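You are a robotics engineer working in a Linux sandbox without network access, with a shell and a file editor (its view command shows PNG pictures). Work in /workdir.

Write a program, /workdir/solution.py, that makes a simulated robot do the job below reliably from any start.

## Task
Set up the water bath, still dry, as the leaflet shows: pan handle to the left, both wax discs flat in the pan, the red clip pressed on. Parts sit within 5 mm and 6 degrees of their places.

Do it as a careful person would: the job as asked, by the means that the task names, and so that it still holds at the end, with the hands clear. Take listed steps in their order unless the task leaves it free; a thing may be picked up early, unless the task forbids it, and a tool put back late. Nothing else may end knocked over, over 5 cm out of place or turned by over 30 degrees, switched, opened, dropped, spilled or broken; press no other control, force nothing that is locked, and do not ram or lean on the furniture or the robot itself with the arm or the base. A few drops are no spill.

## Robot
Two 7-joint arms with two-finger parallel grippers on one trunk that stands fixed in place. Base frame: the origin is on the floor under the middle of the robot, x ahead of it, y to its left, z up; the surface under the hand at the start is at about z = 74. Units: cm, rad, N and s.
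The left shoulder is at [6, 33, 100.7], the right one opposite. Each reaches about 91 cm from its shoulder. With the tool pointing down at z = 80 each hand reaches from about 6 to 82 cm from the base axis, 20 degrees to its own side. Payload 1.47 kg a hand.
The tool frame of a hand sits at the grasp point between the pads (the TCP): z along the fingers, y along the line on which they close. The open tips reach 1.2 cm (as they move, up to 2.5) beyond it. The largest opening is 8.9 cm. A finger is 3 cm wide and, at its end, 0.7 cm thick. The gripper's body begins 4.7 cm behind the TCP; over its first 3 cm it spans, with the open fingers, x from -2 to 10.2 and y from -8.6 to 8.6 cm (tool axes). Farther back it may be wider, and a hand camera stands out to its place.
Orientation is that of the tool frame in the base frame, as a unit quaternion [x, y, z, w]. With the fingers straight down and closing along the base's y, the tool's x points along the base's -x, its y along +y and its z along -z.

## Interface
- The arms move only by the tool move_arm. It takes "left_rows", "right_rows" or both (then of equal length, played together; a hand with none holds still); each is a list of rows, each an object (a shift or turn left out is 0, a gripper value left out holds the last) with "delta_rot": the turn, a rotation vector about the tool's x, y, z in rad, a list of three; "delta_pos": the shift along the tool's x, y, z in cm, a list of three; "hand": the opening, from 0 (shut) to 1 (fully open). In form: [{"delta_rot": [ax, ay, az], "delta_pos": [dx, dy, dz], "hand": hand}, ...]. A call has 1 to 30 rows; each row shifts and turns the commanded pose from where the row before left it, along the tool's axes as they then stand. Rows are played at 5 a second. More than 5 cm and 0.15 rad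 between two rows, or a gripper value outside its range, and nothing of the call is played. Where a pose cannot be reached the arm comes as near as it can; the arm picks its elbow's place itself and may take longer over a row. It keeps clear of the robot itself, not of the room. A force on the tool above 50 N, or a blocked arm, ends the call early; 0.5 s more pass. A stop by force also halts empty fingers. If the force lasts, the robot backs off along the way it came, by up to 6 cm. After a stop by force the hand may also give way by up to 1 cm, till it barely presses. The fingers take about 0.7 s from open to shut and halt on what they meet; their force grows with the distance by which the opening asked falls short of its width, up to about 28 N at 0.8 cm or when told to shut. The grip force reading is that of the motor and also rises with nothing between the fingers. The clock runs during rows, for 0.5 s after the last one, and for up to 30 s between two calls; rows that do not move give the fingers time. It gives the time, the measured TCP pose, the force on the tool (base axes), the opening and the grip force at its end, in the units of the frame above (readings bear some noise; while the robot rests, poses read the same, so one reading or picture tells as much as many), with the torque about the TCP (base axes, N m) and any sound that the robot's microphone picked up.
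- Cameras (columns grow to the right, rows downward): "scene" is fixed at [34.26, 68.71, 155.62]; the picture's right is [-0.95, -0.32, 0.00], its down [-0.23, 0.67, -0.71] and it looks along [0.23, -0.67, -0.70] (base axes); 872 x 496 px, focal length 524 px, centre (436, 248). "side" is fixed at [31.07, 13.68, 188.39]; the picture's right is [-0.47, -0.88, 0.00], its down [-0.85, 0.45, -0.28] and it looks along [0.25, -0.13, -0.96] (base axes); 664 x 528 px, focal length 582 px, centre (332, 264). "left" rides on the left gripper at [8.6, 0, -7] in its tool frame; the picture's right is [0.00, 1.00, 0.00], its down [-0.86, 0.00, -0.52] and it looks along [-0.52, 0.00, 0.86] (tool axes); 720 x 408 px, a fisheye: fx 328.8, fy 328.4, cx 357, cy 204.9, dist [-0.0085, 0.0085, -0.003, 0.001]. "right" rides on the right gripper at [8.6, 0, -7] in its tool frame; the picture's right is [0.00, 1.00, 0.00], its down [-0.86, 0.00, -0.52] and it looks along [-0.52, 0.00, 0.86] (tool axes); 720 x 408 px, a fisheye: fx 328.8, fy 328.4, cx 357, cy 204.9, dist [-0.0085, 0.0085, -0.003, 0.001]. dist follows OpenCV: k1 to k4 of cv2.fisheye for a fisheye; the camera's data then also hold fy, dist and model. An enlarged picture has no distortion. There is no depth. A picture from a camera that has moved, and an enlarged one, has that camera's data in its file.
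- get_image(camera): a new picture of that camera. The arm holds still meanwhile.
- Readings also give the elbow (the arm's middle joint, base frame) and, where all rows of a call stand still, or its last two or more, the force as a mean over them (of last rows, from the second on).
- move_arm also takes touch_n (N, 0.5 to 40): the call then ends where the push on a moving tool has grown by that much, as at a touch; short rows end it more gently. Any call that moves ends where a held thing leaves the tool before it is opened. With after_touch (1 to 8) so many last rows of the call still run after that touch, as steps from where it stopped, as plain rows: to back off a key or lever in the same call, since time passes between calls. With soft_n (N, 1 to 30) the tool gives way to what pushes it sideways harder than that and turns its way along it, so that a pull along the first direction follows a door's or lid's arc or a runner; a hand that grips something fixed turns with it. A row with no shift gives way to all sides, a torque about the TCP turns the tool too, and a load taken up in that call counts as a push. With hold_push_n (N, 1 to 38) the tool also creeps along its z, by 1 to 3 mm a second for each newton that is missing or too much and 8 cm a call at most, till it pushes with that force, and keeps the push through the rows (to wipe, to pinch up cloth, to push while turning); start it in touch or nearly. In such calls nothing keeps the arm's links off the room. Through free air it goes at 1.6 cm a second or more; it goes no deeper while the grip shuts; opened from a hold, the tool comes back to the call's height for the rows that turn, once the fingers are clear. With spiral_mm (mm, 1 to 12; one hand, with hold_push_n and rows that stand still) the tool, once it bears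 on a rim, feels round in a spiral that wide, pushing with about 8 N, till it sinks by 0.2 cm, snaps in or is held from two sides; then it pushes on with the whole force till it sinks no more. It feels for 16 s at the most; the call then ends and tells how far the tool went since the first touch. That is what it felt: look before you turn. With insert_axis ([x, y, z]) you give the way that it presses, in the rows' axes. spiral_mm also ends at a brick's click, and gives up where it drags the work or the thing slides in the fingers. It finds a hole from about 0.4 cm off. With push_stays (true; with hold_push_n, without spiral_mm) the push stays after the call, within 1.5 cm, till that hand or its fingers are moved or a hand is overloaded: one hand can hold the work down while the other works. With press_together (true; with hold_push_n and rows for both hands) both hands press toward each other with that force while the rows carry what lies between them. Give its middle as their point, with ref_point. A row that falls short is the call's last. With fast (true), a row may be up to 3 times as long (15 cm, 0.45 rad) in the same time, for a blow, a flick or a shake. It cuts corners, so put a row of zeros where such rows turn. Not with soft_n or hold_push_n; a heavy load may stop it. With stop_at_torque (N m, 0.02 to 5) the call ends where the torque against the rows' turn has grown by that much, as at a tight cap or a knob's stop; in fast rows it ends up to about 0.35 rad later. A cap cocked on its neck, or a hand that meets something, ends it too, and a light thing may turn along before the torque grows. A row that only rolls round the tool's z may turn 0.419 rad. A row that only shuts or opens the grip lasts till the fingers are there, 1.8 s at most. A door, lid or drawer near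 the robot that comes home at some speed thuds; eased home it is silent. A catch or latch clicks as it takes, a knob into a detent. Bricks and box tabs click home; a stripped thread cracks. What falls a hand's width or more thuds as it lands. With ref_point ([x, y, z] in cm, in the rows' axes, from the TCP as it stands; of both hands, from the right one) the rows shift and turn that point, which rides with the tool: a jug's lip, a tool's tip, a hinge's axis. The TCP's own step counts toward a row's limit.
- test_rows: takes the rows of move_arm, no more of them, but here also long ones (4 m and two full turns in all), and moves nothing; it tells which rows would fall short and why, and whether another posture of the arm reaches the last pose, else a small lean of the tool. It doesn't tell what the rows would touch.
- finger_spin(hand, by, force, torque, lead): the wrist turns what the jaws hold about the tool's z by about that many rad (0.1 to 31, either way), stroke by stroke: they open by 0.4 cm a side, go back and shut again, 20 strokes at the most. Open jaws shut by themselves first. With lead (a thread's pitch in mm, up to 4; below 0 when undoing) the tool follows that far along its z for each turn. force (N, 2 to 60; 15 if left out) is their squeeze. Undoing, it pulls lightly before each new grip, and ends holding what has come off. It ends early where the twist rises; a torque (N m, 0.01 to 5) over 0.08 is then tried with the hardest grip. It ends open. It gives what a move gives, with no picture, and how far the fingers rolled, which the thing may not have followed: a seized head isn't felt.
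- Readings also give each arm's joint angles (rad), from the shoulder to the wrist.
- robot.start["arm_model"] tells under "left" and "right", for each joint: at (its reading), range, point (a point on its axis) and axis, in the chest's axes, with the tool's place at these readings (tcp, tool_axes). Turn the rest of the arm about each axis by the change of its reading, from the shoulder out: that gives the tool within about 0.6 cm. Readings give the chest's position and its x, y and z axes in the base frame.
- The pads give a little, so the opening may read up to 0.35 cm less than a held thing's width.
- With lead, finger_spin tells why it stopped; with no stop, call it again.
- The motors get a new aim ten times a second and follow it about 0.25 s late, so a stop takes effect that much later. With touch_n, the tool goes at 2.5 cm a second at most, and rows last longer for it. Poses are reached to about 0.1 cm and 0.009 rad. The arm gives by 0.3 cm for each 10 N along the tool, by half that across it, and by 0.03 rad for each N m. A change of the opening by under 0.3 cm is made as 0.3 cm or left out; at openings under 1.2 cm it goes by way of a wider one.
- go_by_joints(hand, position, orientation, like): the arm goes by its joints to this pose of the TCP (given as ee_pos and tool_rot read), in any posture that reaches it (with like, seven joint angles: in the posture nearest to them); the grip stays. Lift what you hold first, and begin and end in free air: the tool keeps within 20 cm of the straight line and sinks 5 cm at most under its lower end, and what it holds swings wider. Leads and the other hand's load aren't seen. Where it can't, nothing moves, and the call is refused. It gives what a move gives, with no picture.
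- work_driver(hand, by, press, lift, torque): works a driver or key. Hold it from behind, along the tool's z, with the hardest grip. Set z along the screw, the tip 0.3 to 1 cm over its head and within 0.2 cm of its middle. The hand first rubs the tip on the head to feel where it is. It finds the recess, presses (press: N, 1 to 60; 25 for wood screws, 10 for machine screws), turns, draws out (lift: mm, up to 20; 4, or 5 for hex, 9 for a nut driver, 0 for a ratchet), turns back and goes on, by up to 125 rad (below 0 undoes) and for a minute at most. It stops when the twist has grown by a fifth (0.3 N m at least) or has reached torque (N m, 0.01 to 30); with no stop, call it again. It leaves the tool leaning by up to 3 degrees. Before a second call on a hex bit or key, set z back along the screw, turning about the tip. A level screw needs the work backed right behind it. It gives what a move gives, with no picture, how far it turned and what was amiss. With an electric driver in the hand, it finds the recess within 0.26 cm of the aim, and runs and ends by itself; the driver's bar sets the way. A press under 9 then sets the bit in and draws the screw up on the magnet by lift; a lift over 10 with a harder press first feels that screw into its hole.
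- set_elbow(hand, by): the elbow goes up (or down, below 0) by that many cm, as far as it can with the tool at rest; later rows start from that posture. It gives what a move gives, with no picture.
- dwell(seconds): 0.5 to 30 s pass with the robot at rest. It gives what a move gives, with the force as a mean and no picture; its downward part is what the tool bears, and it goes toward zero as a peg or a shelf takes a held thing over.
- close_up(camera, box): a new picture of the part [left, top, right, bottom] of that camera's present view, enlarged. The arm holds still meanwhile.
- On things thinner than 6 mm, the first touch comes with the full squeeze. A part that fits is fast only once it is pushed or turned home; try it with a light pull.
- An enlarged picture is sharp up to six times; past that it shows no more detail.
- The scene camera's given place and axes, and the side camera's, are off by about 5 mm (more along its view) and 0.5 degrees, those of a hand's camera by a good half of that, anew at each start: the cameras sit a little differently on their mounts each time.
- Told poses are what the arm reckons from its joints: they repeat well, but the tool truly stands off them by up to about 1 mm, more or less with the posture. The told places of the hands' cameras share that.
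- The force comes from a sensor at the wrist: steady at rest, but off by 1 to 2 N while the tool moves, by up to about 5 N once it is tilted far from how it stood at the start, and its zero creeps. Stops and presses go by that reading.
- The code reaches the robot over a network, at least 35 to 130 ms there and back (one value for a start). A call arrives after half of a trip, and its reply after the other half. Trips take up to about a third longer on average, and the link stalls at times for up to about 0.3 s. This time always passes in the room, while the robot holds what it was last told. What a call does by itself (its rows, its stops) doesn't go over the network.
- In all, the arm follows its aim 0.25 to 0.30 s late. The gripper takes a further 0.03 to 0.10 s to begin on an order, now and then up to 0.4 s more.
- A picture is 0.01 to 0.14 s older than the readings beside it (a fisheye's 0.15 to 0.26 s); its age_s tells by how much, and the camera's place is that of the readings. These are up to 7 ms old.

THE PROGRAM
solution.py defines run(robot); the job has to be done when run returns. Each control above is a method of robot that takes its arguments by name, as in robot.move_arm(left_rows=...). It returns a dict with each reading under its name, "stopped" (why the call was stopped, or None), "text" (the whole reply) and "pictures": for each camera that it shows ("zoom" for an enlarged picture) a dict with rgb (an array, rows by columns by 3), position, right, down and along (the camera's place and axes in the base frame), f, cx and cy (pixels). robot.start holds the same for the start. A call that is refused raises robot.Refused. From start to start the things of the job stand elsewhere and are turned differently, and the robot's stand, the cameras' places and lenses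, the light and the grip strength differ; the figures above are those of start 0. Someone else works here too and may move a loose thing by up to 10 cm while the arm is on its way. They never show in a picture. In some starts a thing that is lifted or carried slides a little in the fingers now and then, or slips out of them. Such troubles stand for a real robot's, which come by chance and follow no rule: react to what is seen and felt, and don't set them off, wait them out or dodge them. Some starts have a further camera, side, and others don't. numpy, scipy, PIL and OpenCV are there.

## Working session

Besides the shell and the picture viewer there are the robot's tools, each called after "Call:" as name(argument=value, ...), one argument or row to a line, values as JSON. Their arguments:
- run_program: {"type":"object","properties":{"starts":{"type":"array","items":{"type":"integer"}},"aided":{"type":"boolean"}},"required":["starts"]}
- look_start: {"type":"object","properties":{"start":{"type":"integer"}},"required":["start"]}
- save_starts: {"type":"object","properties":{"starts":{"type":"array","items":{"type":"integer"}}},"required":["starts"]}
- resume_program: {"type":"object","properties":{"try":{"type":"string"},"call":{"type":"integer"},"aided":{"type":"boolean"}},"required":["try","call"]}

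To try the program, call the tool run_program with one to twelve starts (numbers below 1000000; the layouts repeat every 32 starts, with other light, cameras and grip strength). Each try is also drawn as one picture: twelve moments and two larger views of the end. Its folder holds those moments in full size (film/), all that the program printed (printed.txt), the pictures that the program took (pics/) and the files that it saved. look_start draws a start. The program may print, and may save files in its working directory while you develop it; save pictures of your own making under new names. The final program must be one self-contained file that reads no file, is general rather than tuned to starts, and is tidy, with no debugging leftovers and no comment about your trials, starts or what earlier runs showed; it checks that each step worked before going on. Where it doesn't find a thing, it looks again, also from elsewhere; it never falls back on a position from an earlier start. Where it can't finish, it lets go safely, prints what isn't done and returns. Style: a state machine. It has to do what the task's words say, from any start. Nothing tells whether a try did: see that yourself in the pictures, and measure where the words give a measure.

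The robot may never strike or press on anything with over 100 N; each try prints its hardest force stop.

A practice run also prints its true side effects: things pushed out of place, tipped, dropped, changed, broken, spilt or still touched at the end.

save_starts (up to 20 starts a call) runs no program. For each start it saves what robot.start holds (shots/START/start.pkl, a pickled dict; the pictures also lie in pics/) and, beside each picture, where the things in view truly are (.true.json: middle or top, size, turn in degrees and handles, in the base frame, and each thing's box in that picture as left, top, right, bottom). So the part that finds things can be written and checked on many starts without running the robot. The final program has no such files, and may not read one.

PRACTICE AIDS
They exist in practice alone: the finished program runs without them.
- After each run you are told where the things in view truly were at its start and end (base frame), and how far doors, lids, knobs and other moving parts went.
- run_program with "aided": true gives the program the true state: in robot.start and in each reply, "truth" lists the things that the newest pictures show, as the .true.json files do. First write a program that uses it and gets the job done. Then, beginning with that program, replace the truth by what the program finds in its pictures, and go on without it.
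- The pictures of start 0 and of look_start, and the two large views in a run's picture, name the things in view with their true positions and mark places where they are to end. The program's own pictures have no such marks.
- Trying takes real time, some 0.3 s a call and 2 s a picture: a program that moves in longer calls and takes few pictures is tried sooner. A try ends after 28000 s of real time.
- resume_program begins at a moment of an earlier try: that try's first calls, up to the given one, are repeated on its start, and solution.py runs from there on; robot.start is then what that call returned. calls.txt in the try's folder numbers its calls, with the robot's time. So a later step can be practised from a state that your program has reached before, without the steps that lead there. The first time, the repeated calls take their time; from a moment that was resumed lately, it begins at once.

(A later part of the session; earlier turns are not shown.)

```bash
cd /workdir && wc -l src/* && cat src/80_skills*
```

```text
    29 src/00_head.py
   300 src/10_geometry.py
   121 src/20_shapes.py
   176 src/30_edges.py
   254 src/40_search.py
   241 src/50_arm.py
   307 src/60_parts.py
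   377 src/70_planner.py
   437 src/80_skills.py
   391 src/90_job.py
  2633 total


# ---------------------------------------------------------------------------------------------
# Skills
# ---------------------------------------------------------------------------------------------

# The box that is searched, and the left hand's places to look from, as (TCP, yaw, lean) with
# angles in degrees; the right hand's are their mirror images.
WORKSPACE = np.array([(36, -62, 72), (100, 62, 88)])
FIRST_STATIONS = [((61, 40, 115), 0, 22), ((61, 13, 115), 0, 22)]
LAST_STATIONS = [((54, 48, 116), -50, 15), ((64, 24, 112), -80, 25), ((57, 9, 114), -20, 30)]

# The yaws and the leans, in degrees, from which close-ups are chosen.
TOP_VIEWS = range(0, 360, 30), (0, 18, 36, 54)
SIDE_VIEWS = range(30, 151, 15), (-36, -24, -12, 0)

POOR_SCORE, GOOD_SCORE, FINE_SCORE, SURE_SCORE = 0.35, 0.45, 0.6, 0.7
TOUCH, FIRM_TOUCH, MOST_PUSH = 2.5, 7.0, 45.0


class Lost(Trouble):
    """A thing is not where it was believed to be."""


class Worker:
    """Moves the arms about the scene, looks at it, and keeps what is known of it up to date."""

    def __init__(self, robot):
        self.arms = [Arm(robot, side) for side in ("left", "right")]
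        self.scene = Scene()
        self.arm = None
        self.held = None
        self.grip = None
        self.source = None
        self.unloaded = 0.0

    def arms_for(self, T):
        """The arms, the better one to work at a pose with first; the one at work is favoured."""
        return sorted(self.arms, key=lambda arm: np.linalg.norm(arm.chain.points[0] - T[:3, 3]) - 8 * (arm is self.arm))

    def travel(self, arm, target, gap=None):
        """Take a hand through free air to a pose, with the other hand out of the way."""
        if self.arm not in (None, arm) or (arm.swivel > 1.2 and not self.held):
            self.park()
        self.arm = arm
        load = [(self.held.shape, inverse(self.grip.tool))] if self.held else []
        self.steer(arm, target, self.scene.things(self.held), gap, load)

    def steer(self, arm, target, things, gap, load=()):
        """Take a hand and its load to a pose between some things, and keep its elbow up."""
        bodies = [(hand_shape(arm.gap if gap is None else min(arm.gap, gap)), np.eye(4)), *load]
        arm.follow(route(arm, target, bodies, self.scene, things), gap=gap)
        if target is arm.parking and arm.swivel > 0.4:
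            arm.go_by_joints(target)
        elif 0.4 < arm.swivel < 1.3 and arm.joints[1] > 0.3:
            arm.raise_elbow()

    def park(self):
        if self.arm:
            self.steer(self.arm, self.arm.parking, self.scene.things(), FULL_GAP)
        self.arm = None

    # Looking

    def stations(self, thorough):
        """Rounds of (arm, tool pose) to look from: over the workspace, over the bath, and from elsewhere.
        With each comes the worth that a find must then have, or None if it is too early to search."""
        def spread(stations):
            return [(arm, pose((x, y * arm.outward, z), tool_down(yaw * arm.outward * DEG, lean * DEG)))
                    for arm in sorted(self.arms, key=lambda arm: arm is not self.arm)
                    for (x, y, z), yaw, lean in stations]

        yield spread(FIRST_STATIONS), None if thorough else LEAST_WORTH
        if self.scene.warmer.pose is not None:
            arm = self.arms_for(self.scene.warmer.pose)[0]
            tools = [camera_over(self.scene.warmer.pose[:3, 3] + shift, tool_down(-30 * DEG * arm.outward, lean * DEG))
                     for shift, lean in (((1, 0, 42), 30), ((-9, 5 * arm.outward, 39), 45))]
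            yield [(arm, tool) for tool in tools], LEAST_WORTH
        yield spread(LAST_STATIONS), DOUBTFUL_WORTH

    def survey(self, thorough):
        """Look over the workspace and find all that is not in its place yet."""
        views = []
        for stations, least in self.stations(thorough):
            for arm, tool in stations:
                self.travel(arm, tool, FULL_GAP)
                if not arm.calibrated:
                    arm.calibrate()
                    arm.set_gap(FULL_GAP)
                views.append(arm.look())
            if self.find_fixtures(views) and least and self.find_parts(views, least):
                return

    def find_fixtures(self, views):
        """Find the warmer, which is fixed to the board, and the leaflet.  Returns whether the warmer is known."""
        scene = self.scene
        if scene.warmer.pose is None or scene.warmer.misses:
            fit = search(WARMER_LOOKS, views, [(Evidence(views, *WORKSPACE), np.arange(77, 83.1, 0.8))], [])
            if fit is None:
                return False
            scene.warmer.pose = levelled(fit.pose, WARMER.centre)
        else:
            self.follow_board(views)
        if scene.leaflet is None:
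            behind = apply(scene.warmer.pose, BOARD.outline)[:, 0].max() + 1.5
            evidence = Evidence(views, (behind, *WORKSPACE[0, 1:]), WORKSPACE[1])
            fit = search(LEAFLET_LOOKS, views, [(evidence, [scene.table_level])], [], SLIDING)
            scene.leaflet = (LEAFLET, fit.pose) if fit else (LEAFLET_ROOM, scene.warmer.pose @ LEAFLET_ROOM_PLACE)
        return True

    def follow_board(self, views):
        """If the board has been shifted, take all that stands on it to have gone along."""
        warmer = self.scene.warmer
        fit = warmer.fit([warmer.pose], views, self.scene.things(warmer), SLIDING)
        if fit.score > GOOD_SCORE and separation(fit.pose, warmer.pose)[0] > 0.35:
            change = fit.pose @ inverse(warmer.pose)
            for part in [warmer] + self.scene.parts:
                if part.pose is not None:
                    part.pose = change @ part.pose

    def area_around(self, views, centre, half_width, top):
        """Evidence about a point, and all the heights up to `top` at which a thing may lie."""
        low = centre * [1, 1, 0] + (-half_width, -half_width, WORKSPACE[0, 2])
        high = centre * [1, 1, 0] + (half_width, half_width, top)
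        return Evidence(views, low, high), np.arange(self.scene.table_level, top, 0.65)

    def find_parts(self, views, least):
        """Search the board and the table, and at any height the bath and where a part last was.
        A doubtful find is only taken for the next part, which is then looked at from close by."""
        scene = self.scene
        loose = {part: part.pose for part in scene.parts if not part.placed}
        for part in loose:
            part.pose = None
        top = max(apply(T, shape.outline)[:, 2].max() for shape, T in scene.things() if shape.radius < 15)
        areas = [(Evidence(views, *WORKSPACE), (scene.board_level, scene.table_level)),
                 self.area_around(views, scene.warmer.pose[:3, 3], 14, top + 1)]
        for part, last in loose.items():
            others = scene.things()
            hints = [scene.warmer.pose @ stand for stand in part.stands if not part.picks]
            hints += [scene.seat(part)] * scene.in_turn(part) * (part.picks > 0) + [last] * (last is not None)
            nearby = [] if last is None else [self.area_around(views, last[:3, 3], 14, scene.board_level + 6)]
            fit = search(part.looks, views, areas + nearby, others, hints=hints, misses=part.misses,
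                         least=least if scene.in_turn(part) else LEAST_WORTH)
            if fit:
                part.pose = part.settled(fit, views, others).pose
                if abs(part.pose[2, 3] - scene.board_level) < 0.3:
                    part.pose[2, 3] = scene.board_level
        lower, upper = scene.discs
        if not lower.placed and upper.pose is not None and (
                lower.pose is None or separation(upper.pose, scene.seat(lower))[0] < 2):
            lower.pose, upper.pose = upper.pose, lower.pose
        return all(part.pose is not None for part in loose)

    def inspect(self, part):
        """Measure a part's pose from close by.  If it fits poorly, see whether it lies otherwise."""
        scene, others = self.scene, self.scene.things(part)
        views = self.close_views(part)
        fit = part.settled(part.fit([part.pose], views, others), views, others)
        if fit.score < SURE_SCORE and part.base is not None:
            centre = apply(part.pose, part.shape.centre)
            area = self.area_around(views, centre, 2 * part.shape.radius + 2, centre[2] + 1)
            found = search(part.looks, views, [area], others, sure=1.0)
            starts = [fit.pose @ pose(R=turn(spin * EZ)) for spin in both(7 * DEG)]
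            for start in starts + ([found.pose] if found else []):
                other = part.settled(part.fit([start], views, others), views, others)
                if other.score > fit.score + 0.06:
                    fit = other
        singles = [part.fit([fit.pose], [view], others, UNTURNED) for view in views]
        if fit.score < GOOD_SCORE or any(score < POOR_SCORE and one.score < FINE_SCORE
                                         for score, one in zip(fit.scores, singles)):
            part.misses.append(part.pose)
            raise Lost(f"the {part.name} is not where it was")
        part.pose = fit.pose
        if len(views) == 2 and all(one.score > FINE_SCORE and one.count > 100 for one in singles):
            self.arm.reconcile(views, [apply(one.pose, part.shape.centre) for one in singles])
        lower, upper = scene.discs
        if part is upper and lower.placed:
            starts = [lower.pose] + [shifted(lower.pose, shift) for shift in 0.5 * ring_points(6)]
            fit = lower.fit(starts, views, scene.things(lower), SHIFTING)
            if fit.score > SURE_SCORE and fit.count > 20:
                lower.pose = fit.pose

    def close_views(self, part):
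        """Close-ups of a part from two sides, by the first arm that gets there."""
        scene = self.scene
        for arm in self.arms_for(part.pose):
            views = []
            with suppress(NoWay):
                for tool in vantages(arm, part.shape, part.pose, scene.things(part), scene.ground(), TOP_VIEWS, 3):
                    self.travel(arm, tool, FULL_GAP)
                    views.append(arm.look(part.outline(1.2)))
            if views:
                return views
        raise Trouble(f"no hand can look at the {part.name} from close by")

    def glance(self, part):
        """Follow a part at rest in one more view, if enough of it shows.  Returns how far it lay off."""
        view, others = self.arm.look(part.outline(1.2)), self.scene.things(part)
        if len(visible_edges(part.shape, part.pose, view, others)) < 85:
            return 0.0
        fit = part.fit([part.pose], [view], others, SHIFTING if part.placed else SLIDING)
        if fit.score < FINE_SCORE:
            freer = part.fit([part.pose], [view], others, UNTURNED)
            if freer.score > FINE_SCORE and abs(freer.pose[2, 3] - part.pose[2, 3]) < 0.6:
                fit = freer
        if fit.score < GOOD_SCORE:
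            raise Lost(f"the {part.name} is not where it was")
        moved, part.pose = np.linalg.norm((fit.pose - part.pose)[:2, 3]), fit.pose
        return moved

    def measure_grip(self):
        """See how the held part sits in the fingers."""
        arm, part, in_tool = self.arm, self.held, inverse(self.grip.tool)
        part.pose = arm.tool @ in_tool
        view = arm.look(part.outline(1.15))
        tool = arm.seen_tool
        axes = np.kron(np.eye(2), tool[:3, :3])
        starts = [tool @ pose(slide * EZ, turn(swing * DEG * EY)) @ in_tool
                  for slide, swing in [(0, swing) for swing in either_way(6, 14, 25)] + [(0.4, 0)]]
        fit = part.fit(starts, [view], self.scene.things(part), axes @ IN_FINGERS @ axes.T)
        if fit.score < GOOD_SCORE:
            raise Trouble(f"the {part.name} is not seen in the fingers")
        part.pose, self.grip = fit.pose, Grasp(inverse(fit.pose) @ tool, self.grip.width)

    def watch(self):
        """With the other hand's camera, see from the side how the held part stands over its base.
        Only what shows across the lines of sight is trusted."""
        holder, part, scene = self.arm, self.held, self.scene
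        watcher = next(arm for arm in self.arms if arm is not holder)
        part.pose = holder.tool @ inverse(self.grip.tool)
        hand, views = [(hand_shape(holder.gap), holder.tool)], []
        points = np.vstack([part.outline(1.4), scene.seat(part)[:3, 3] + 2.5 * ring_points(8) - 3 * EZ])
        tools = vantages(watcher, part.shape, part.pose, scene.things(part) + hand, scene.ground(), SIDE_VIEWS, 5)
        try:
            with suppress(NoWay):
                for tool in tools:
                    self.steer(watcher, tool, scene.things() + hand, FULL_GAP)
                    views.append(watcher.look(points))
        finally:
            if tools:
                self.steer(watcher, watcher.parking, scene.things() + hand, FULL_GAP)
        fits = {thing: thing.fit([thing.pose], views, scene.things(thing) + hand, hold)
                for thing, hold in ((part, FREE), (part.base, LEVEL))}
        if min(fit.score for fit in fits.values()) < GOOD_SCORE:
            return
        sights = unit([view.eye - scene.seat(part)[:3, 3] for view in views])
        across = len(views) * np.eye(3) - sights.T @ sights
        for thing, fit in fits.items():
            shift = fit.pose[:3, 3] - thing.pose[:3, 3]
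            thing.pose = shifted(fit.pose, -np.linalg.solve(np.eye(3) + 20 * across, shift))
        self.grip = Grasp(inverse(part.pose) @ holder.tool, self.grip.width)

    # Handling

    def feel_towards(self, target, way, slow=0.8, force=TOUCH):
        """Move to a pose, slowly over the last stretch along `way`.  Returns whether a touch ended it."""
        stopped = None
        if (target[:3, 3] - self.arm.aim[:3, 3]) @ unit(way) > slow:
            stopped = self.arm.move([shifted(target, -slow * unit(way))], step=0.4, touch_n=force)
        return bool(stopped or self.arm.move([target], step=0.12, touch_n=force))

    def approach(self, part, hold, gap):
        """Bring a hand to its standoff.  Returns whether the part still lies as planned."""
        self.travel(hold.arm, shifted(hold.tool, hold.standoff), gap)
        return self.glance(part) < 0.5

    def grasp(self, part, hold):
        """From the standoff, close the fingers on a part."""
        arm, tool = hold.arm, part.pose @ hold.grasp.tool
        self.arm.follow([shifted(tool, hold.standoff)])
        if self.feel_towards(tool, -hold.standoff) and separation(arm.tool, tool)[0] > 0.3:
            arm.move([shifted(tool, hold.standoff)])
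            raise Lost(f"the fingers met something on their way to the {part.name}")
        if not arm.squeeze(hold.grasp.width) or abs(arm.gap - hold.grasp.width) > 0.45:
            arm.set_gap(hold.gap)
            arm.move([shifted(tool, hold.standoff)])
            raise Lost(f"the fingers missed the {part.name}")
        self.held, self.grip, self.source = part, hold.grasp, replace(hold, place=part.pose)

    def lift(self, shift):
        start = self.arm.aim
        self.arm.follow([shifted(start, up * EZ) for up in (0.2, 0.6)] + [shifted(start, shift)], step=1.2)

    def lower(self, hold, beyond):
        """Lower the held part till it touches, or is so far `beyond` the place of a hold.  Where
        it catches on the way, try next where the way in is then most likely to be; where it has
        begun to go in, push more firmly."""
        arm, part, axes = self.arm, self.held, hold.place[:3, :2]
        doubt, steps = np.array(part.doubt), np.linspace(-3, 3, 61)
        grid = np.stack(np.meshgrid(steps, steps, indexing="ij"), axis=-1)
        offsets, belief = grid * doubt, np.exp(-0.5 * np.sum(grid ** 2, axis=-1))
        reach = np.hypot(0.7 * np.array(part.play), 0.025) / (doubt * (steps[1] - steps[0]))
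        rim = -np.inf
        for _ in range(int(5 * np.prod(doubt / part.play)) + 1):
            chance = ndimage.gaussian_filter(belief, reach, mode="constant")
            goal = shifted(hold.tool, axes @ offsets[np.unravel_index(chance.argmax(), chance.shape)])
            over, under = shifted(goal, (arm.aim[2, 3] - goal[2, 3]) * EZ), shifted(goal, -beyond * EZ)
            stopped = arm.move([over, under], step=0.13, touch_n=TOUCH)
            rim = max(rim, arm.tool[2, 3])
            if stopped and goal[2, 3] + part.guided < arm.tool[2, 3] < rim - 0.12:
                stopped = arm.move([under], step=0.13, touch_n=FIRM_TOUCH)
            miss = arm.tool[:3, 3] - hold.tool[:3, 3]
            if stopped and not self.grips():
                raise Trouble(f"the {part.name} slipped out")
            if not stopped or miss[2] < part.guided:
                return
            belief *= 1 - 0.85 * np.exp(-0.5 * np.sum(((offsets - miss @ axes) / part.play) ** 2, axis=-1))
            arm.move([shifted(arm.aim, (rim + 0.35 - arm.aim[2, 3]) * EZ)])
        self.lift(1.5 * EZ)
        raise Trouble(f"the {part.name} catches on its way down")

    def release(self, hold):
        """Open the fingers and draw them back."""
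        arm, part = self.arm, self.held
        part.pose, self.held = arm.tool @ inverse(self.grip.tool), None
        arm.set_gap(hold.gap)
        self.arm.follow([shifted(arm.aim, hold.standoff)], step=1.0)

    def touch(self, hold):
        """Set the shut fingertips on a part.  Returns whether they met it."""
        self.travel(hold.arm, shifted(hold.tool, hold.standoff), 0)
        self.arm.follow([hold.tool], step=0.5)
        self.unloaded = self.arm.push
        return self.feel_towards(shifted(hold.tool, -1.5 * EZ), -EZ, 1.8)

    def leave(self, hold):
        """Draw the shut fingertips back from a touch."""
        self.arm.move([shifted(self.arm.aim, 0.8 * EZ)], step=0.4)
        self.arm.rest()
        self.arm.follow([shifted(hold.tool, hold.standoff)], step=1.0)

    def slide(self, hold, shift, push):
        """Set the shut fingertips on a part and draw it along.  Returns whether they met it."""
        met = self.touch(hold)
        if met:
            path = [self.arm.aim] * 4 + [shifted(self.arm.aim, shift)]
            self.arm.move(path, step=0.4, hold_push_n=push + max(self.unloaded, 0))
        return met

    def shove(self, move):
        """Set the shut fingertips down beside a part and push it along.  Returns by what shift."""
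        hold, arm = move.pick, move.pick.arm
        shift = (move.put.place - hold.place)[:3, 3]
        self.travel(arm, shifted(hold.tool, hold.standoff), 0)
        if not self.feel_towards(hold.tool, -hold.standoff):
            arm.move([shifted(move.put.tool, RUN_UP * unit(shift))], step=0.3, touch_n=FIRM_TOUCH)
        arm.move([shifted(arm.aim, -RUN_UP * unit(shift))])
        done = unit(shift) * max((arm.tool - hold.tool)[:3, 3] @ unit(shift), 0)
        arm.follow([shifted(arm.aim, move.put.standoff if np.any(done) else hold.standoff)], step=1.0)
        return done

    def push_home(self):
        """From a touch, bear down harder and harder till something snaps.  The arm's give to the
        sides is made up for, as it would tip the work.  Returns whether it snapped."""
        arm = self.arm
        touch, first_aim, arm.heard = arm.tool, arm.aim, ""
        while "snap" not in arm.heard and arm.push - self.unloaded < MOST_PUSH and touch[2, 3] - arm.tool[2, 3] < 1.5:
            step = 0.8 * np.concatenate([touch[:3, 3] - arm.tool[:3, 3], rotvec(touch[:3, :3] @ arm.tool[:3, :3].T)])
            step[2] = -0.25
            if arm.move([nudged(arm.aim, step, arm.aim[:3, 3])]):
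                break
        arm.move([first_aim], step=0.4)
        return "snap" in arm.heard

    def withdraw(self, things):
        """Rise from whatever the hand has come to, as far as there is room between some things.
        An empty hand may also draw back along its fingers."""
        arm = self.arm
        hand, arm.aim = hand_shape(arm.gap), arm.tool
        ways = [EZ] if self.held else [EZ, -arm.aim[:3, 2]]
        least, path = min(LEAST_ROOM, clearance(hand, arm.aim, things, 1) - 0.1), [arm.aim]
        while len(path) <= 10 and path[-1][2, 3] < self.scene.board_level + 24:
            steps = [shifted(path[-1], way) for way in ways]
            rooms = np.where(arm.chain.solve(steps)[1], [clearance(hand, T, things, 1) for T in steps], -np.inf)
            if rooms.max() < least:
                break
            path.append(steps[rooms.argmax()])
        arm.move(path, step=1.1)

    def set_down(self, place=None):
        """Put the held part at a given place if it can be, else on a free spot, else where it came from."""
        planner = Planner(self.scene, [self.arm], self.held, [self.grip])
        stances = (self.held.looks.stances[0], (self.arm.tool @ inverse(self.grip.tool))[:3, :3])
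        spots = (self.held.alike(T) for stance in stances for places in planner.free_spots(stance) for T in places)
        for places in itertools.chain([] if place is None else [[place]], spots, [self.held.alike(self.source.place)]):
            raised = [shifted(T, up * EZ) for T in places for up in (0, 0.3, 0.7, 1.5, 3)]
            hold = planner.sites(raised, planner.now, LIFT)[0].hold(0)
            if hold:
                with suppress(NoWay):
                    self.travel(self.arm, shifted(hold.tool, LIFT * EZ))
                    self.feel_towards(shifted(hold.tool, -3.5 * EZ), -EZ, 4.5)
                    self.release(hold)
                    return
        self.let_go()

    def put_back(self):
        """If the held part has only just been lifted, lower it to where it was, which also levels
        one that sags, and let go."""
        arm, part, source = self.arm, self.held, self.source
        aside = np.linalg.norm(np.cross((arm.tool - source.tool)[:3, 3], unit(source.standoff)))
        if part.placed:
            self.feel_towards(shifted(arm.aim, -1.5 * EZ), -EZ, 1.5)
            arm.set_gap(self.grip.width + 0.7)
            self.held = None
        elif aside < 2 and separation(arm.tool, source.tool)[1] < 10 * DEG:
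            self.feel_towards(source.tool, -source.standoff, 2.5, FIRM_TOUCH)
            if separation(arm.tool, source.tool)[0] < 2.5:
                self.release(source)
                part.pose = source.place

    def grips(self):
        """Whether the held part keeps the fingers apart.  They are never opened to find out."""
        return self.arm.gap > self.grip.width - 1.1 and self.arm.squeeze(self.grip.width)

    def free_hand(self):
        """Get the hand that was at work empty and clear.  As a part may hang by an edge, it is only
        taken to have fallen once the fingers have shut on nothing."""
        if self.arm is None:
            return
        if self.held:
            self.held.pose = self.arm.tool @ inverse(self.grip.tool)
            if self.grips():
                self.put_back()
        self.withdraw(self.scene.things(self.held))
        if self.held and (self.grips() or self.arm.squeeze(0)):
            self.set_down()
        elif self.held:
            self.scene.let_fall(self.held)
            self.held = None

    def let_go(self):
        """Lower what the hand holds till it touches, and open."""
        arm = self.arm
        self.feel_towards(shifted(arm.aim, (self.scene.table_level - arm.aim[2, 3]) * EZ), -EZ)
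        arm.set_gap(self.grip.width + 1.0)
        self.held.pose, self.held = arm.tool @ inverse(self.grip.tool), None
        self.withdraw(self.scene.things())
```

```bash
cd /workdir && cat src/90_job*
```

```text
# ---------------------------------------------------------------------------------------------
# The job
# ---------------------------------------------------------------------------------------------

# Distances and angles from a seat: what is aimed for, what will do where it is hard to better,
# and what the task allows.
WANTED, ENOUGH, ALLOWED = (0.27, 2.8 * DEG), (0.42, 4.5 * DEG), (0.5, 6 * DEG)

AWKWARD = 3.5       # the cost of a move from which a way by a free spot is sought
NEAR = 0.9          # the height over its seat at which a held part is measured last
LEAST_NUDGE = 0.15  # the shortest slide that is worth making
MOST_DRIFT = 0.3    # a part that ends up further from where it was left has slid
MOST_SEARCHES, MOST_PICKS, MOST_ADJUSTMENTS, MOST_TROUBLES = 6, 14, 8, 24


class State(Enum):
    START = auto()
    SURVEY = auto()
    CHOOSE = auto()
    CHECK = auto()
    PLAN = auto()
    CLEAR = auto()
    SHOVE = auto()
    PICK = auto()
    SET_DOWN = auto()
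    CARRY = auto()
    ALIGN = auto()
    PLACE = auto()
    PRESS = auto()
    ADJUST = auto()
    CENTRE = auto()
    TURN = auto()
    NUDGE = auto()
    REVIEW = auto()
    RECOVER = auto()
    FINISH = auto()


class Job:
    """The state machine.  Each state is a method that returns the next state."""

    def __init__(self, robot):
        self.worker = Worker(robot)
        self.scene = self.worker.scene
        self.part = self.move = self.put = None
        self.measured = self.to_seat = self.snapped = self.reviewed = False
        self.foreseen = set()
        self.just_placed, self.drift = None, np.zeros(3)
        self.troubles = 0

    def run(self, state=State.START):
        """Go from state to state.  Whatever fails, a refused call included, counts as a trouble,
        and a grasp that has led to one is avoided from then on."""
        while state is not State.FINISH:
            try:
                state = getattr(self, state.name.lower())()
            except Exception as trouble:
                print(f"{state.name.lower()}: {trouble}")
                if state in (State.PICK, State.CARRY, State.ALIGN, State.PLACE):
                    self.move.pick.grasp.cost += 0.7
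                self.troubles += 1
                state = State.RECOVER if self.troubles < MOST_TROUBLES else State.FINISH
        self.finish()

    def planner(self, part, grasps=None):
        return Planner(self.scene, self.worker.arms, part, grasps)

    def inspect(self, part):
        """Measure a part.  From one that has just been placed, learn by what `drift` parts end up
        off where the hand left them."""
        left_at = part.pose
        self.worker.inspect(part)
        if part is self.just_placed:
            self.just_placed, miss = None, (part.pose - left_at)[:3, 3] * [1, 1, 0]
            if np.linalg.norm(miss) < MOST_DRIFT:
                self.drift += 0.4 * (miss - self.drift)

    def start(self):
        """Take both hands out of each other's way."""
        for arm in self.worker.arms:
            arm.go_by_joints(arm.parking)
        return State.SURVEY

    def survey(self):
        """Find everything that is loose, and measure the warmer, on which all else is centred."""
        warmer = self.scene.warmer
        self.worker.survey(thorough=self.troubles > 0)
        if warmer.pose is None:
            raise Trouble("the warmer is not in sight")
        if not self.measured:
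            self.inspect(warmer)
            self.measured, warmer.misses = True, []
        return State.REVIEW

    def choose(self):
        """Put right what sits a little off.  Else take the leaflet's next part, unless a later
        one has to be moved out of a spot that will be too tight by its turn."""
        scene = self.scene
        lower, upper = scene.discs
        for self.part in scene.in_sight():
            if self.part.follows or self.part is lower or self.part.adjustments >= MOST_ADJUSTMENTS:
                continue
            if self.part is scene.collar and any(np.linalg.norm(scene.way_to_seat(part, 1)) > ENOUGH[0]
                                                 for part in (scene.pot, scene.collar)):
                return State.CENTRE
            built_on = any(part.placed for part in scene.after(self.part))
            limits = ENOUGH if built_on or self.part.adjustments > 2 else WANTED
            if self.part is scene.collar and built_on and not scene.within(self.part, np.inf, WANTED[1]):
                return State.TURN
            if not all(scene.within(part, *limits) for part in (scene.discs if self.part is upper else [self.part])):
                return State.NUDGE if self.part is upper else State.ADJUST
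        waiting = [part for part in scene.parts if not part.placed]
        if not waiting:
            return State.FINISH if self.reviewed else State.REVIEW
        self.part = waiting[0]
        if self.part.pose is None:
            self.part.searches += 1
            if self.part.searches > MOST_SEARCHES:
                return State.FINISH
            raise Lost(f"the {self.part.name} is not in sight")
        for later in waiting[1:]:
            if later.pose is not None and later not in self.foreseen and later.shape.radius < 5:
                self.foreseen.add(later)
                if self.planner(later).direct(AWKWARD) is None:
                    self.part = later
                    break
        return State.CHECK

    def check(self):
        """See from close by whether the part is in its seat."""
        scene, part = self.scene, self.part
        if part is scene.clip and scene.in_turn(part) and not part.picks:
            self.inspect(part.base)
        self.inspect(part)
        part.placed = scene.in_turn(part) and scene.seated(part)
        if part.placed and part is scene.clip and not self.snapped:
            part.placed = False
            return State.PRESS
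        return State.CHOOSE if part.placed else State.PLAN

    def plan(self):
        """Choose the arm and the grasp, and whether the part goes to its seat or to a free spot first."""
        scene, part = self.scene, self.part
        if part.picks >= MOST_PICKS:
            return State.FINISH
        planner = self.planner(part)
        direct, detour = planner.direct(), None
        if direct is None:
            detour = planner.detour()
        elif direct.cost > AWKWARD and not part.picks:
            detour = planner.by_spot(direct.cost - 0.5)
        self.move, self.to_seat = detour or direct, detour is None
        if detour is None and not scene.in_turn(part):
            return State.CHOOSE
        return State.PICK if self.move else State.CLEAR

    def clear(self):
        """Set aside a loose neighbour of a part that cannot be grasped."""
        for other in self.scene.neighbours(self.part):
            self.inspect(other)
            move = self.planner(other).detour()
            if move and other.picks < MOST_PICKS / 2:
                self.part, self.move, self.to_seat = other, move, False
                return State.PICK
        return State.SHOVE

    def shove(self):
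        """Push a part out of a spot that is too tight for any grasp, or else drag it by its top."""
        worker, part, planner = self.worker, self.part, self.planner(self.part)
        part.picks += 1
        if move := planner.shove(planner.tips_behind):
            part.pose = shifted(part.pose, worker.shove(move))
        elif move := planner.shove(planner.tips_on_top):
            worker.slide(move.pick, (move.put.place - part.pose)[:3, 3], 3.0)
            worker.leave(move.put)
            part.pose = move.put.place
        else:
            raise Trouble(f"the {part.name} cannot be grasped where it lies")
        return State.CHECK

    def pick(self):
        """Take the part up if it still lies as planned, and see that it is in the fingers."""
        worker, part, hold = self.worker, self.part, self.move.pick
        if not worker.approach(part, hold, hold.gap):
            return State.CHECK
        part.picks, part.adjustments, part.misses, self.reviewed = part.picks + 1, 0, [], False
        worker.grasp(part, hold)
        worker.lift(hold.standoff)
        worker.measure_grip()
        self.put = self.move.put
        return State.CARRY if self.to_seat else State.SET_DOWN

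    def set_down(self):
        """Put the part on a free spot, to take it up anew later."""
        self.worker.set_down(self.put.place)
        if separation(self.part.pose, self.put.place)[0] > 2.0:
            self.move.pick.grasp.cost += 1.0
        return State.CHOOSE

    def plan_put(self):
        """The hold that seats the part as it now sits in the fingers, at best turned as planned."""
        worker, part = self.worker, self.part
        seat = part.nearest_alike(self.scene.seat(part), self.put.place)
        if not part.follows:
            seat = shifted(seat, -self.drift)
        if part.placed:
            return replace(self.put, grasp=worker.grip, place=seat)
        planner = Planner(self.scene, [worker.arm], part, [worker.grip])
        for site in planner.seat_sites([seat]) + planner.seats:
            if site.hold(0):
                return site.hold(0)
        raise Trouble(f"the {part.name} sits badly in the fingers")

    def hover(self):
        """Take the part over its seat.  Returns by what distance and angle it had to be moved."""
        worker = self.worker
        self.put = self.plan_put()
        above = shifted(self.put.tool, self.part.hover * EZ)
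        distance, angle = separation(worker.arm.aim, above)
        if distance < 1.2 and angle < 8 * DEG:
            worker.arm.follow([above], step=0.5, turn_step=0.05)
        else:
            worker.travel(worker.arm, above)
        return distance, angle

    def carry(self):
        """Bring the part over its seat, till the camera sees it there."""
        worker, part = self.worker, self.part
        self.hover()
        for _ in range(4):
            worker.measure_grip()
            worker.glance(part.base)
            distance, angle = self.hover()
            if distance < 0.3 and angle < 2 * DEG:
                return State.ALIGN if part.follows else State.PLACE
        raise Trouble(f"the {part.name} does not stay put in the fingers")

    def align(self):
        """Line a close-fitting part up with its base, as the other hand's camera sees them."""
        for _ in range(4):
            self.worker.watch()
            distance, angle = self.hover()
            if distance < 0.5 and angle < 3 * DEG:
                return State.PLACE
        raise Trouble(f"the {self.part.name} does not stay put in the fingers")

    def place(self):
        """Lower the part onto its seat, and let go."""
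        worker, part = self.worker, self.part
        plainly = not (part.follows or part.falls[0])
        if plainly:
            worker.lower(self.put, -NEAR)
            worker.measure_grip()
            self.put = self.plan_put()
        seat = self.scene.seat(part)
        worker.lower(self.put, 0 if self.put.place[2, 3] > seat[2, 3] + 0.1 else 0.5)
        worker.release(self.put)
        part.pose = shifted(part.pose, (seat[2, 3] - part.pose[2, 3]) * EZ)
        self.just_placed = part if plainly else None
        if not part.placed:
            return State.CHECK
        for rider in self.scene.parts:
            if rider.rests_on(part):
                rider.pose = part.pose @ inverse(self.move.pick.place) @ rider.pose
        return State.REVIEW

    def press(self):
        """Press the clip home with the shut fingertips."""
        worker, clip = self.worker, self.part
        clip.pose = pose(clip.pose[:3, 3], clip.base.pose[:3, :3])
        hold = self.planner(clip, CLIP_TOUCHES).hold_in_place()
        if hold is None:
            raise Trouble("the clip cannot be reached to press it")
        self.snapped, self.reviewed = worker.touch(hold) and worker.push_home(), False
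        worker.leave(hold)
        if not self.snapped:
            hold.grasp.cost += 1.0
            raise Trouble("the clip did not snap on")
        worker.travel(hold.arm, hold.arm.aim, FULL_GAP)
        clip.placed = True
        return State.REVIEW

    def adjust(self):
        """Lift a seated part a little, with all that it carries, to place it better."""
        worker, part = self.worker, self.part
        hold = self.planner(part).hold_in_place()
        part.adjustments += 1 if hold else MOST_ADJUSTMENTS
        if hold is None:
            return State.CHOOSE
        self.move, self.put, self.reviewed = Move(hold, hold), hold, False
        hold.grasp.cost += 0.3
        if not worker.approach(part, hold, hold.gap):
            return State.REVIEW
        worker.grasp(part, hold)
        worker.lift(NEAR * part.pose[:3, 2])
        self.put = self.plan_put()
        return State.PLACE

    def centre(self):
        """Push the collar to the middle of the warmer, or aslant towards it where the handle is in
        the way.  The pot comes along, a little behind it."""
        worker, scene, collar, planner = self.worker, self.scene, self.part, self.planner(self.part)
        way = scene.way_to_seat(collar, 1) + COLLAR_PLAY * unit(scene.way_to_seat(scene.pot, 1))
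        collar.adjustments += 1
        for slant in either_way(25 * DEG, 45 * DEG):
            shift = np.cos(slant) * turn(slant * EZ) @ way
            move = planner.push(planner.tips_behind, shift, [(shape, shifted(T, shift)) for shape, T in planner.now])
            if move:
                collar.pose = shifted(collar.pose, worker.shove(move))
                scene.follow_collar()
                return State.REVIEW
        collar.adjustments = MOST_ADJUSTMENTS
        return State.CHOOSE

    def turn(self):
        """Take the collar by a knob and turn it about the pan, without lifting it."""
        worker, collar = self.worker, self.part
        seat = collar.nearest_alike(self.scene.seat(collar), collar.pose)
        move = self.planner(collar, KNOB_GRASPS).drag(pose(collar.pose[:3, 3], seat[:3, :3]))
        collar.adjustments += 1 if move else MOST_ADJUSTMENTS
        if move is None:
            return State.CHOOSE
        move.pick.grasp.cost += 0.3
        if worker.approach(collar, move.pick, move.pick.gap):
            worker.grasp(collar, move.pick)
            worker.arm.move([move.put.tool], step=0.2, turn_step=0.03, touch_n=FIRM_TOUCH)
            worker.release(move.put)
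        return State.REVIEW

    def nudge(self):
        """Slide the wax discs with the shut fingertips: under a light push the upper one slides
        on the lower one, and under a firm push both go together.  Where the fingers cannot get
        at them, the pan is moved instead."""
        worker, (lower, upper) = self.worker, self.scene.discs
        hold = self.planner(upper, DISC_TOUCHES).hold_in_place()
        low, high = self.scene.way_to_seat(lower), self.scene.way_to_seat(upper)
        alone = np.linalg.norm(high - low) > WANTED[0] and upper.adjustments % 2 == 0
        shift, push, discs = (high - low, 1.0, [upper]) if alone else ((high + low) / 2, 5.0, [lower, upper])
        upper.adjustments += 1 if hold else MOST_ADJUSTMENTS
        if hold is None and not self.scene.within(upper.base, LEAST_NUDGE, WANTED[1]):
            self.part = upper.base
            return State.ADJUST
        if hold is None or np.linalg.norm(shift) < LEAST_NUDGE:
            return State.CHOOSE
        self.reviewed = False
        if worker.slide(hold, 1.15 * shift, push):
            for disc in discs:
                disc.pose = shifted(disc.pose, shift)
        worker.leave(hold)
        return State.CHECK

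    def review(self):
        """Look over what has been built."""
        scene, in_sight = self.scene, self.scene.in_sight()
        for part in scene.parts:
            if part.placed and part.follows:
                part.pose = scene.seat(part)
            if part in in_sight:
                part.placed = False
                self.inspect(part)
                if part is scene.collar:
                    scene.follow_collar()
                part.placed = scene.seated(part)
        self.reviewed = True
        return State.CHOOSE

    def recover(self):
        """Get the hand empty and clear, to look at everything anew."""
        self.worker.free_hand()
        self.foreseen.clear()
        self.just_placed = None
        return State.SURVEY

    def finish(self):
        """Leave both hands empty and clear, and tell what is not done."""
        worker, scene = self.worker, self.scene
        with suppress(Exception):
            worker.free_hand()
        with suppress(Exception):
            if worker.held:
                worker.let_go()
            worker.park()
        faults = [f"the {part.name} is not {'within its tolerance' if part.placed else 'in place'}"
                  for part in scene.parts if not (part.placed and scene.within(part, *ALLOWED))]
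        print("Not done: " + "; ".join(faults) if faults else "The water bath is set up.")


def run(robot):
    Job(robot).run()
```

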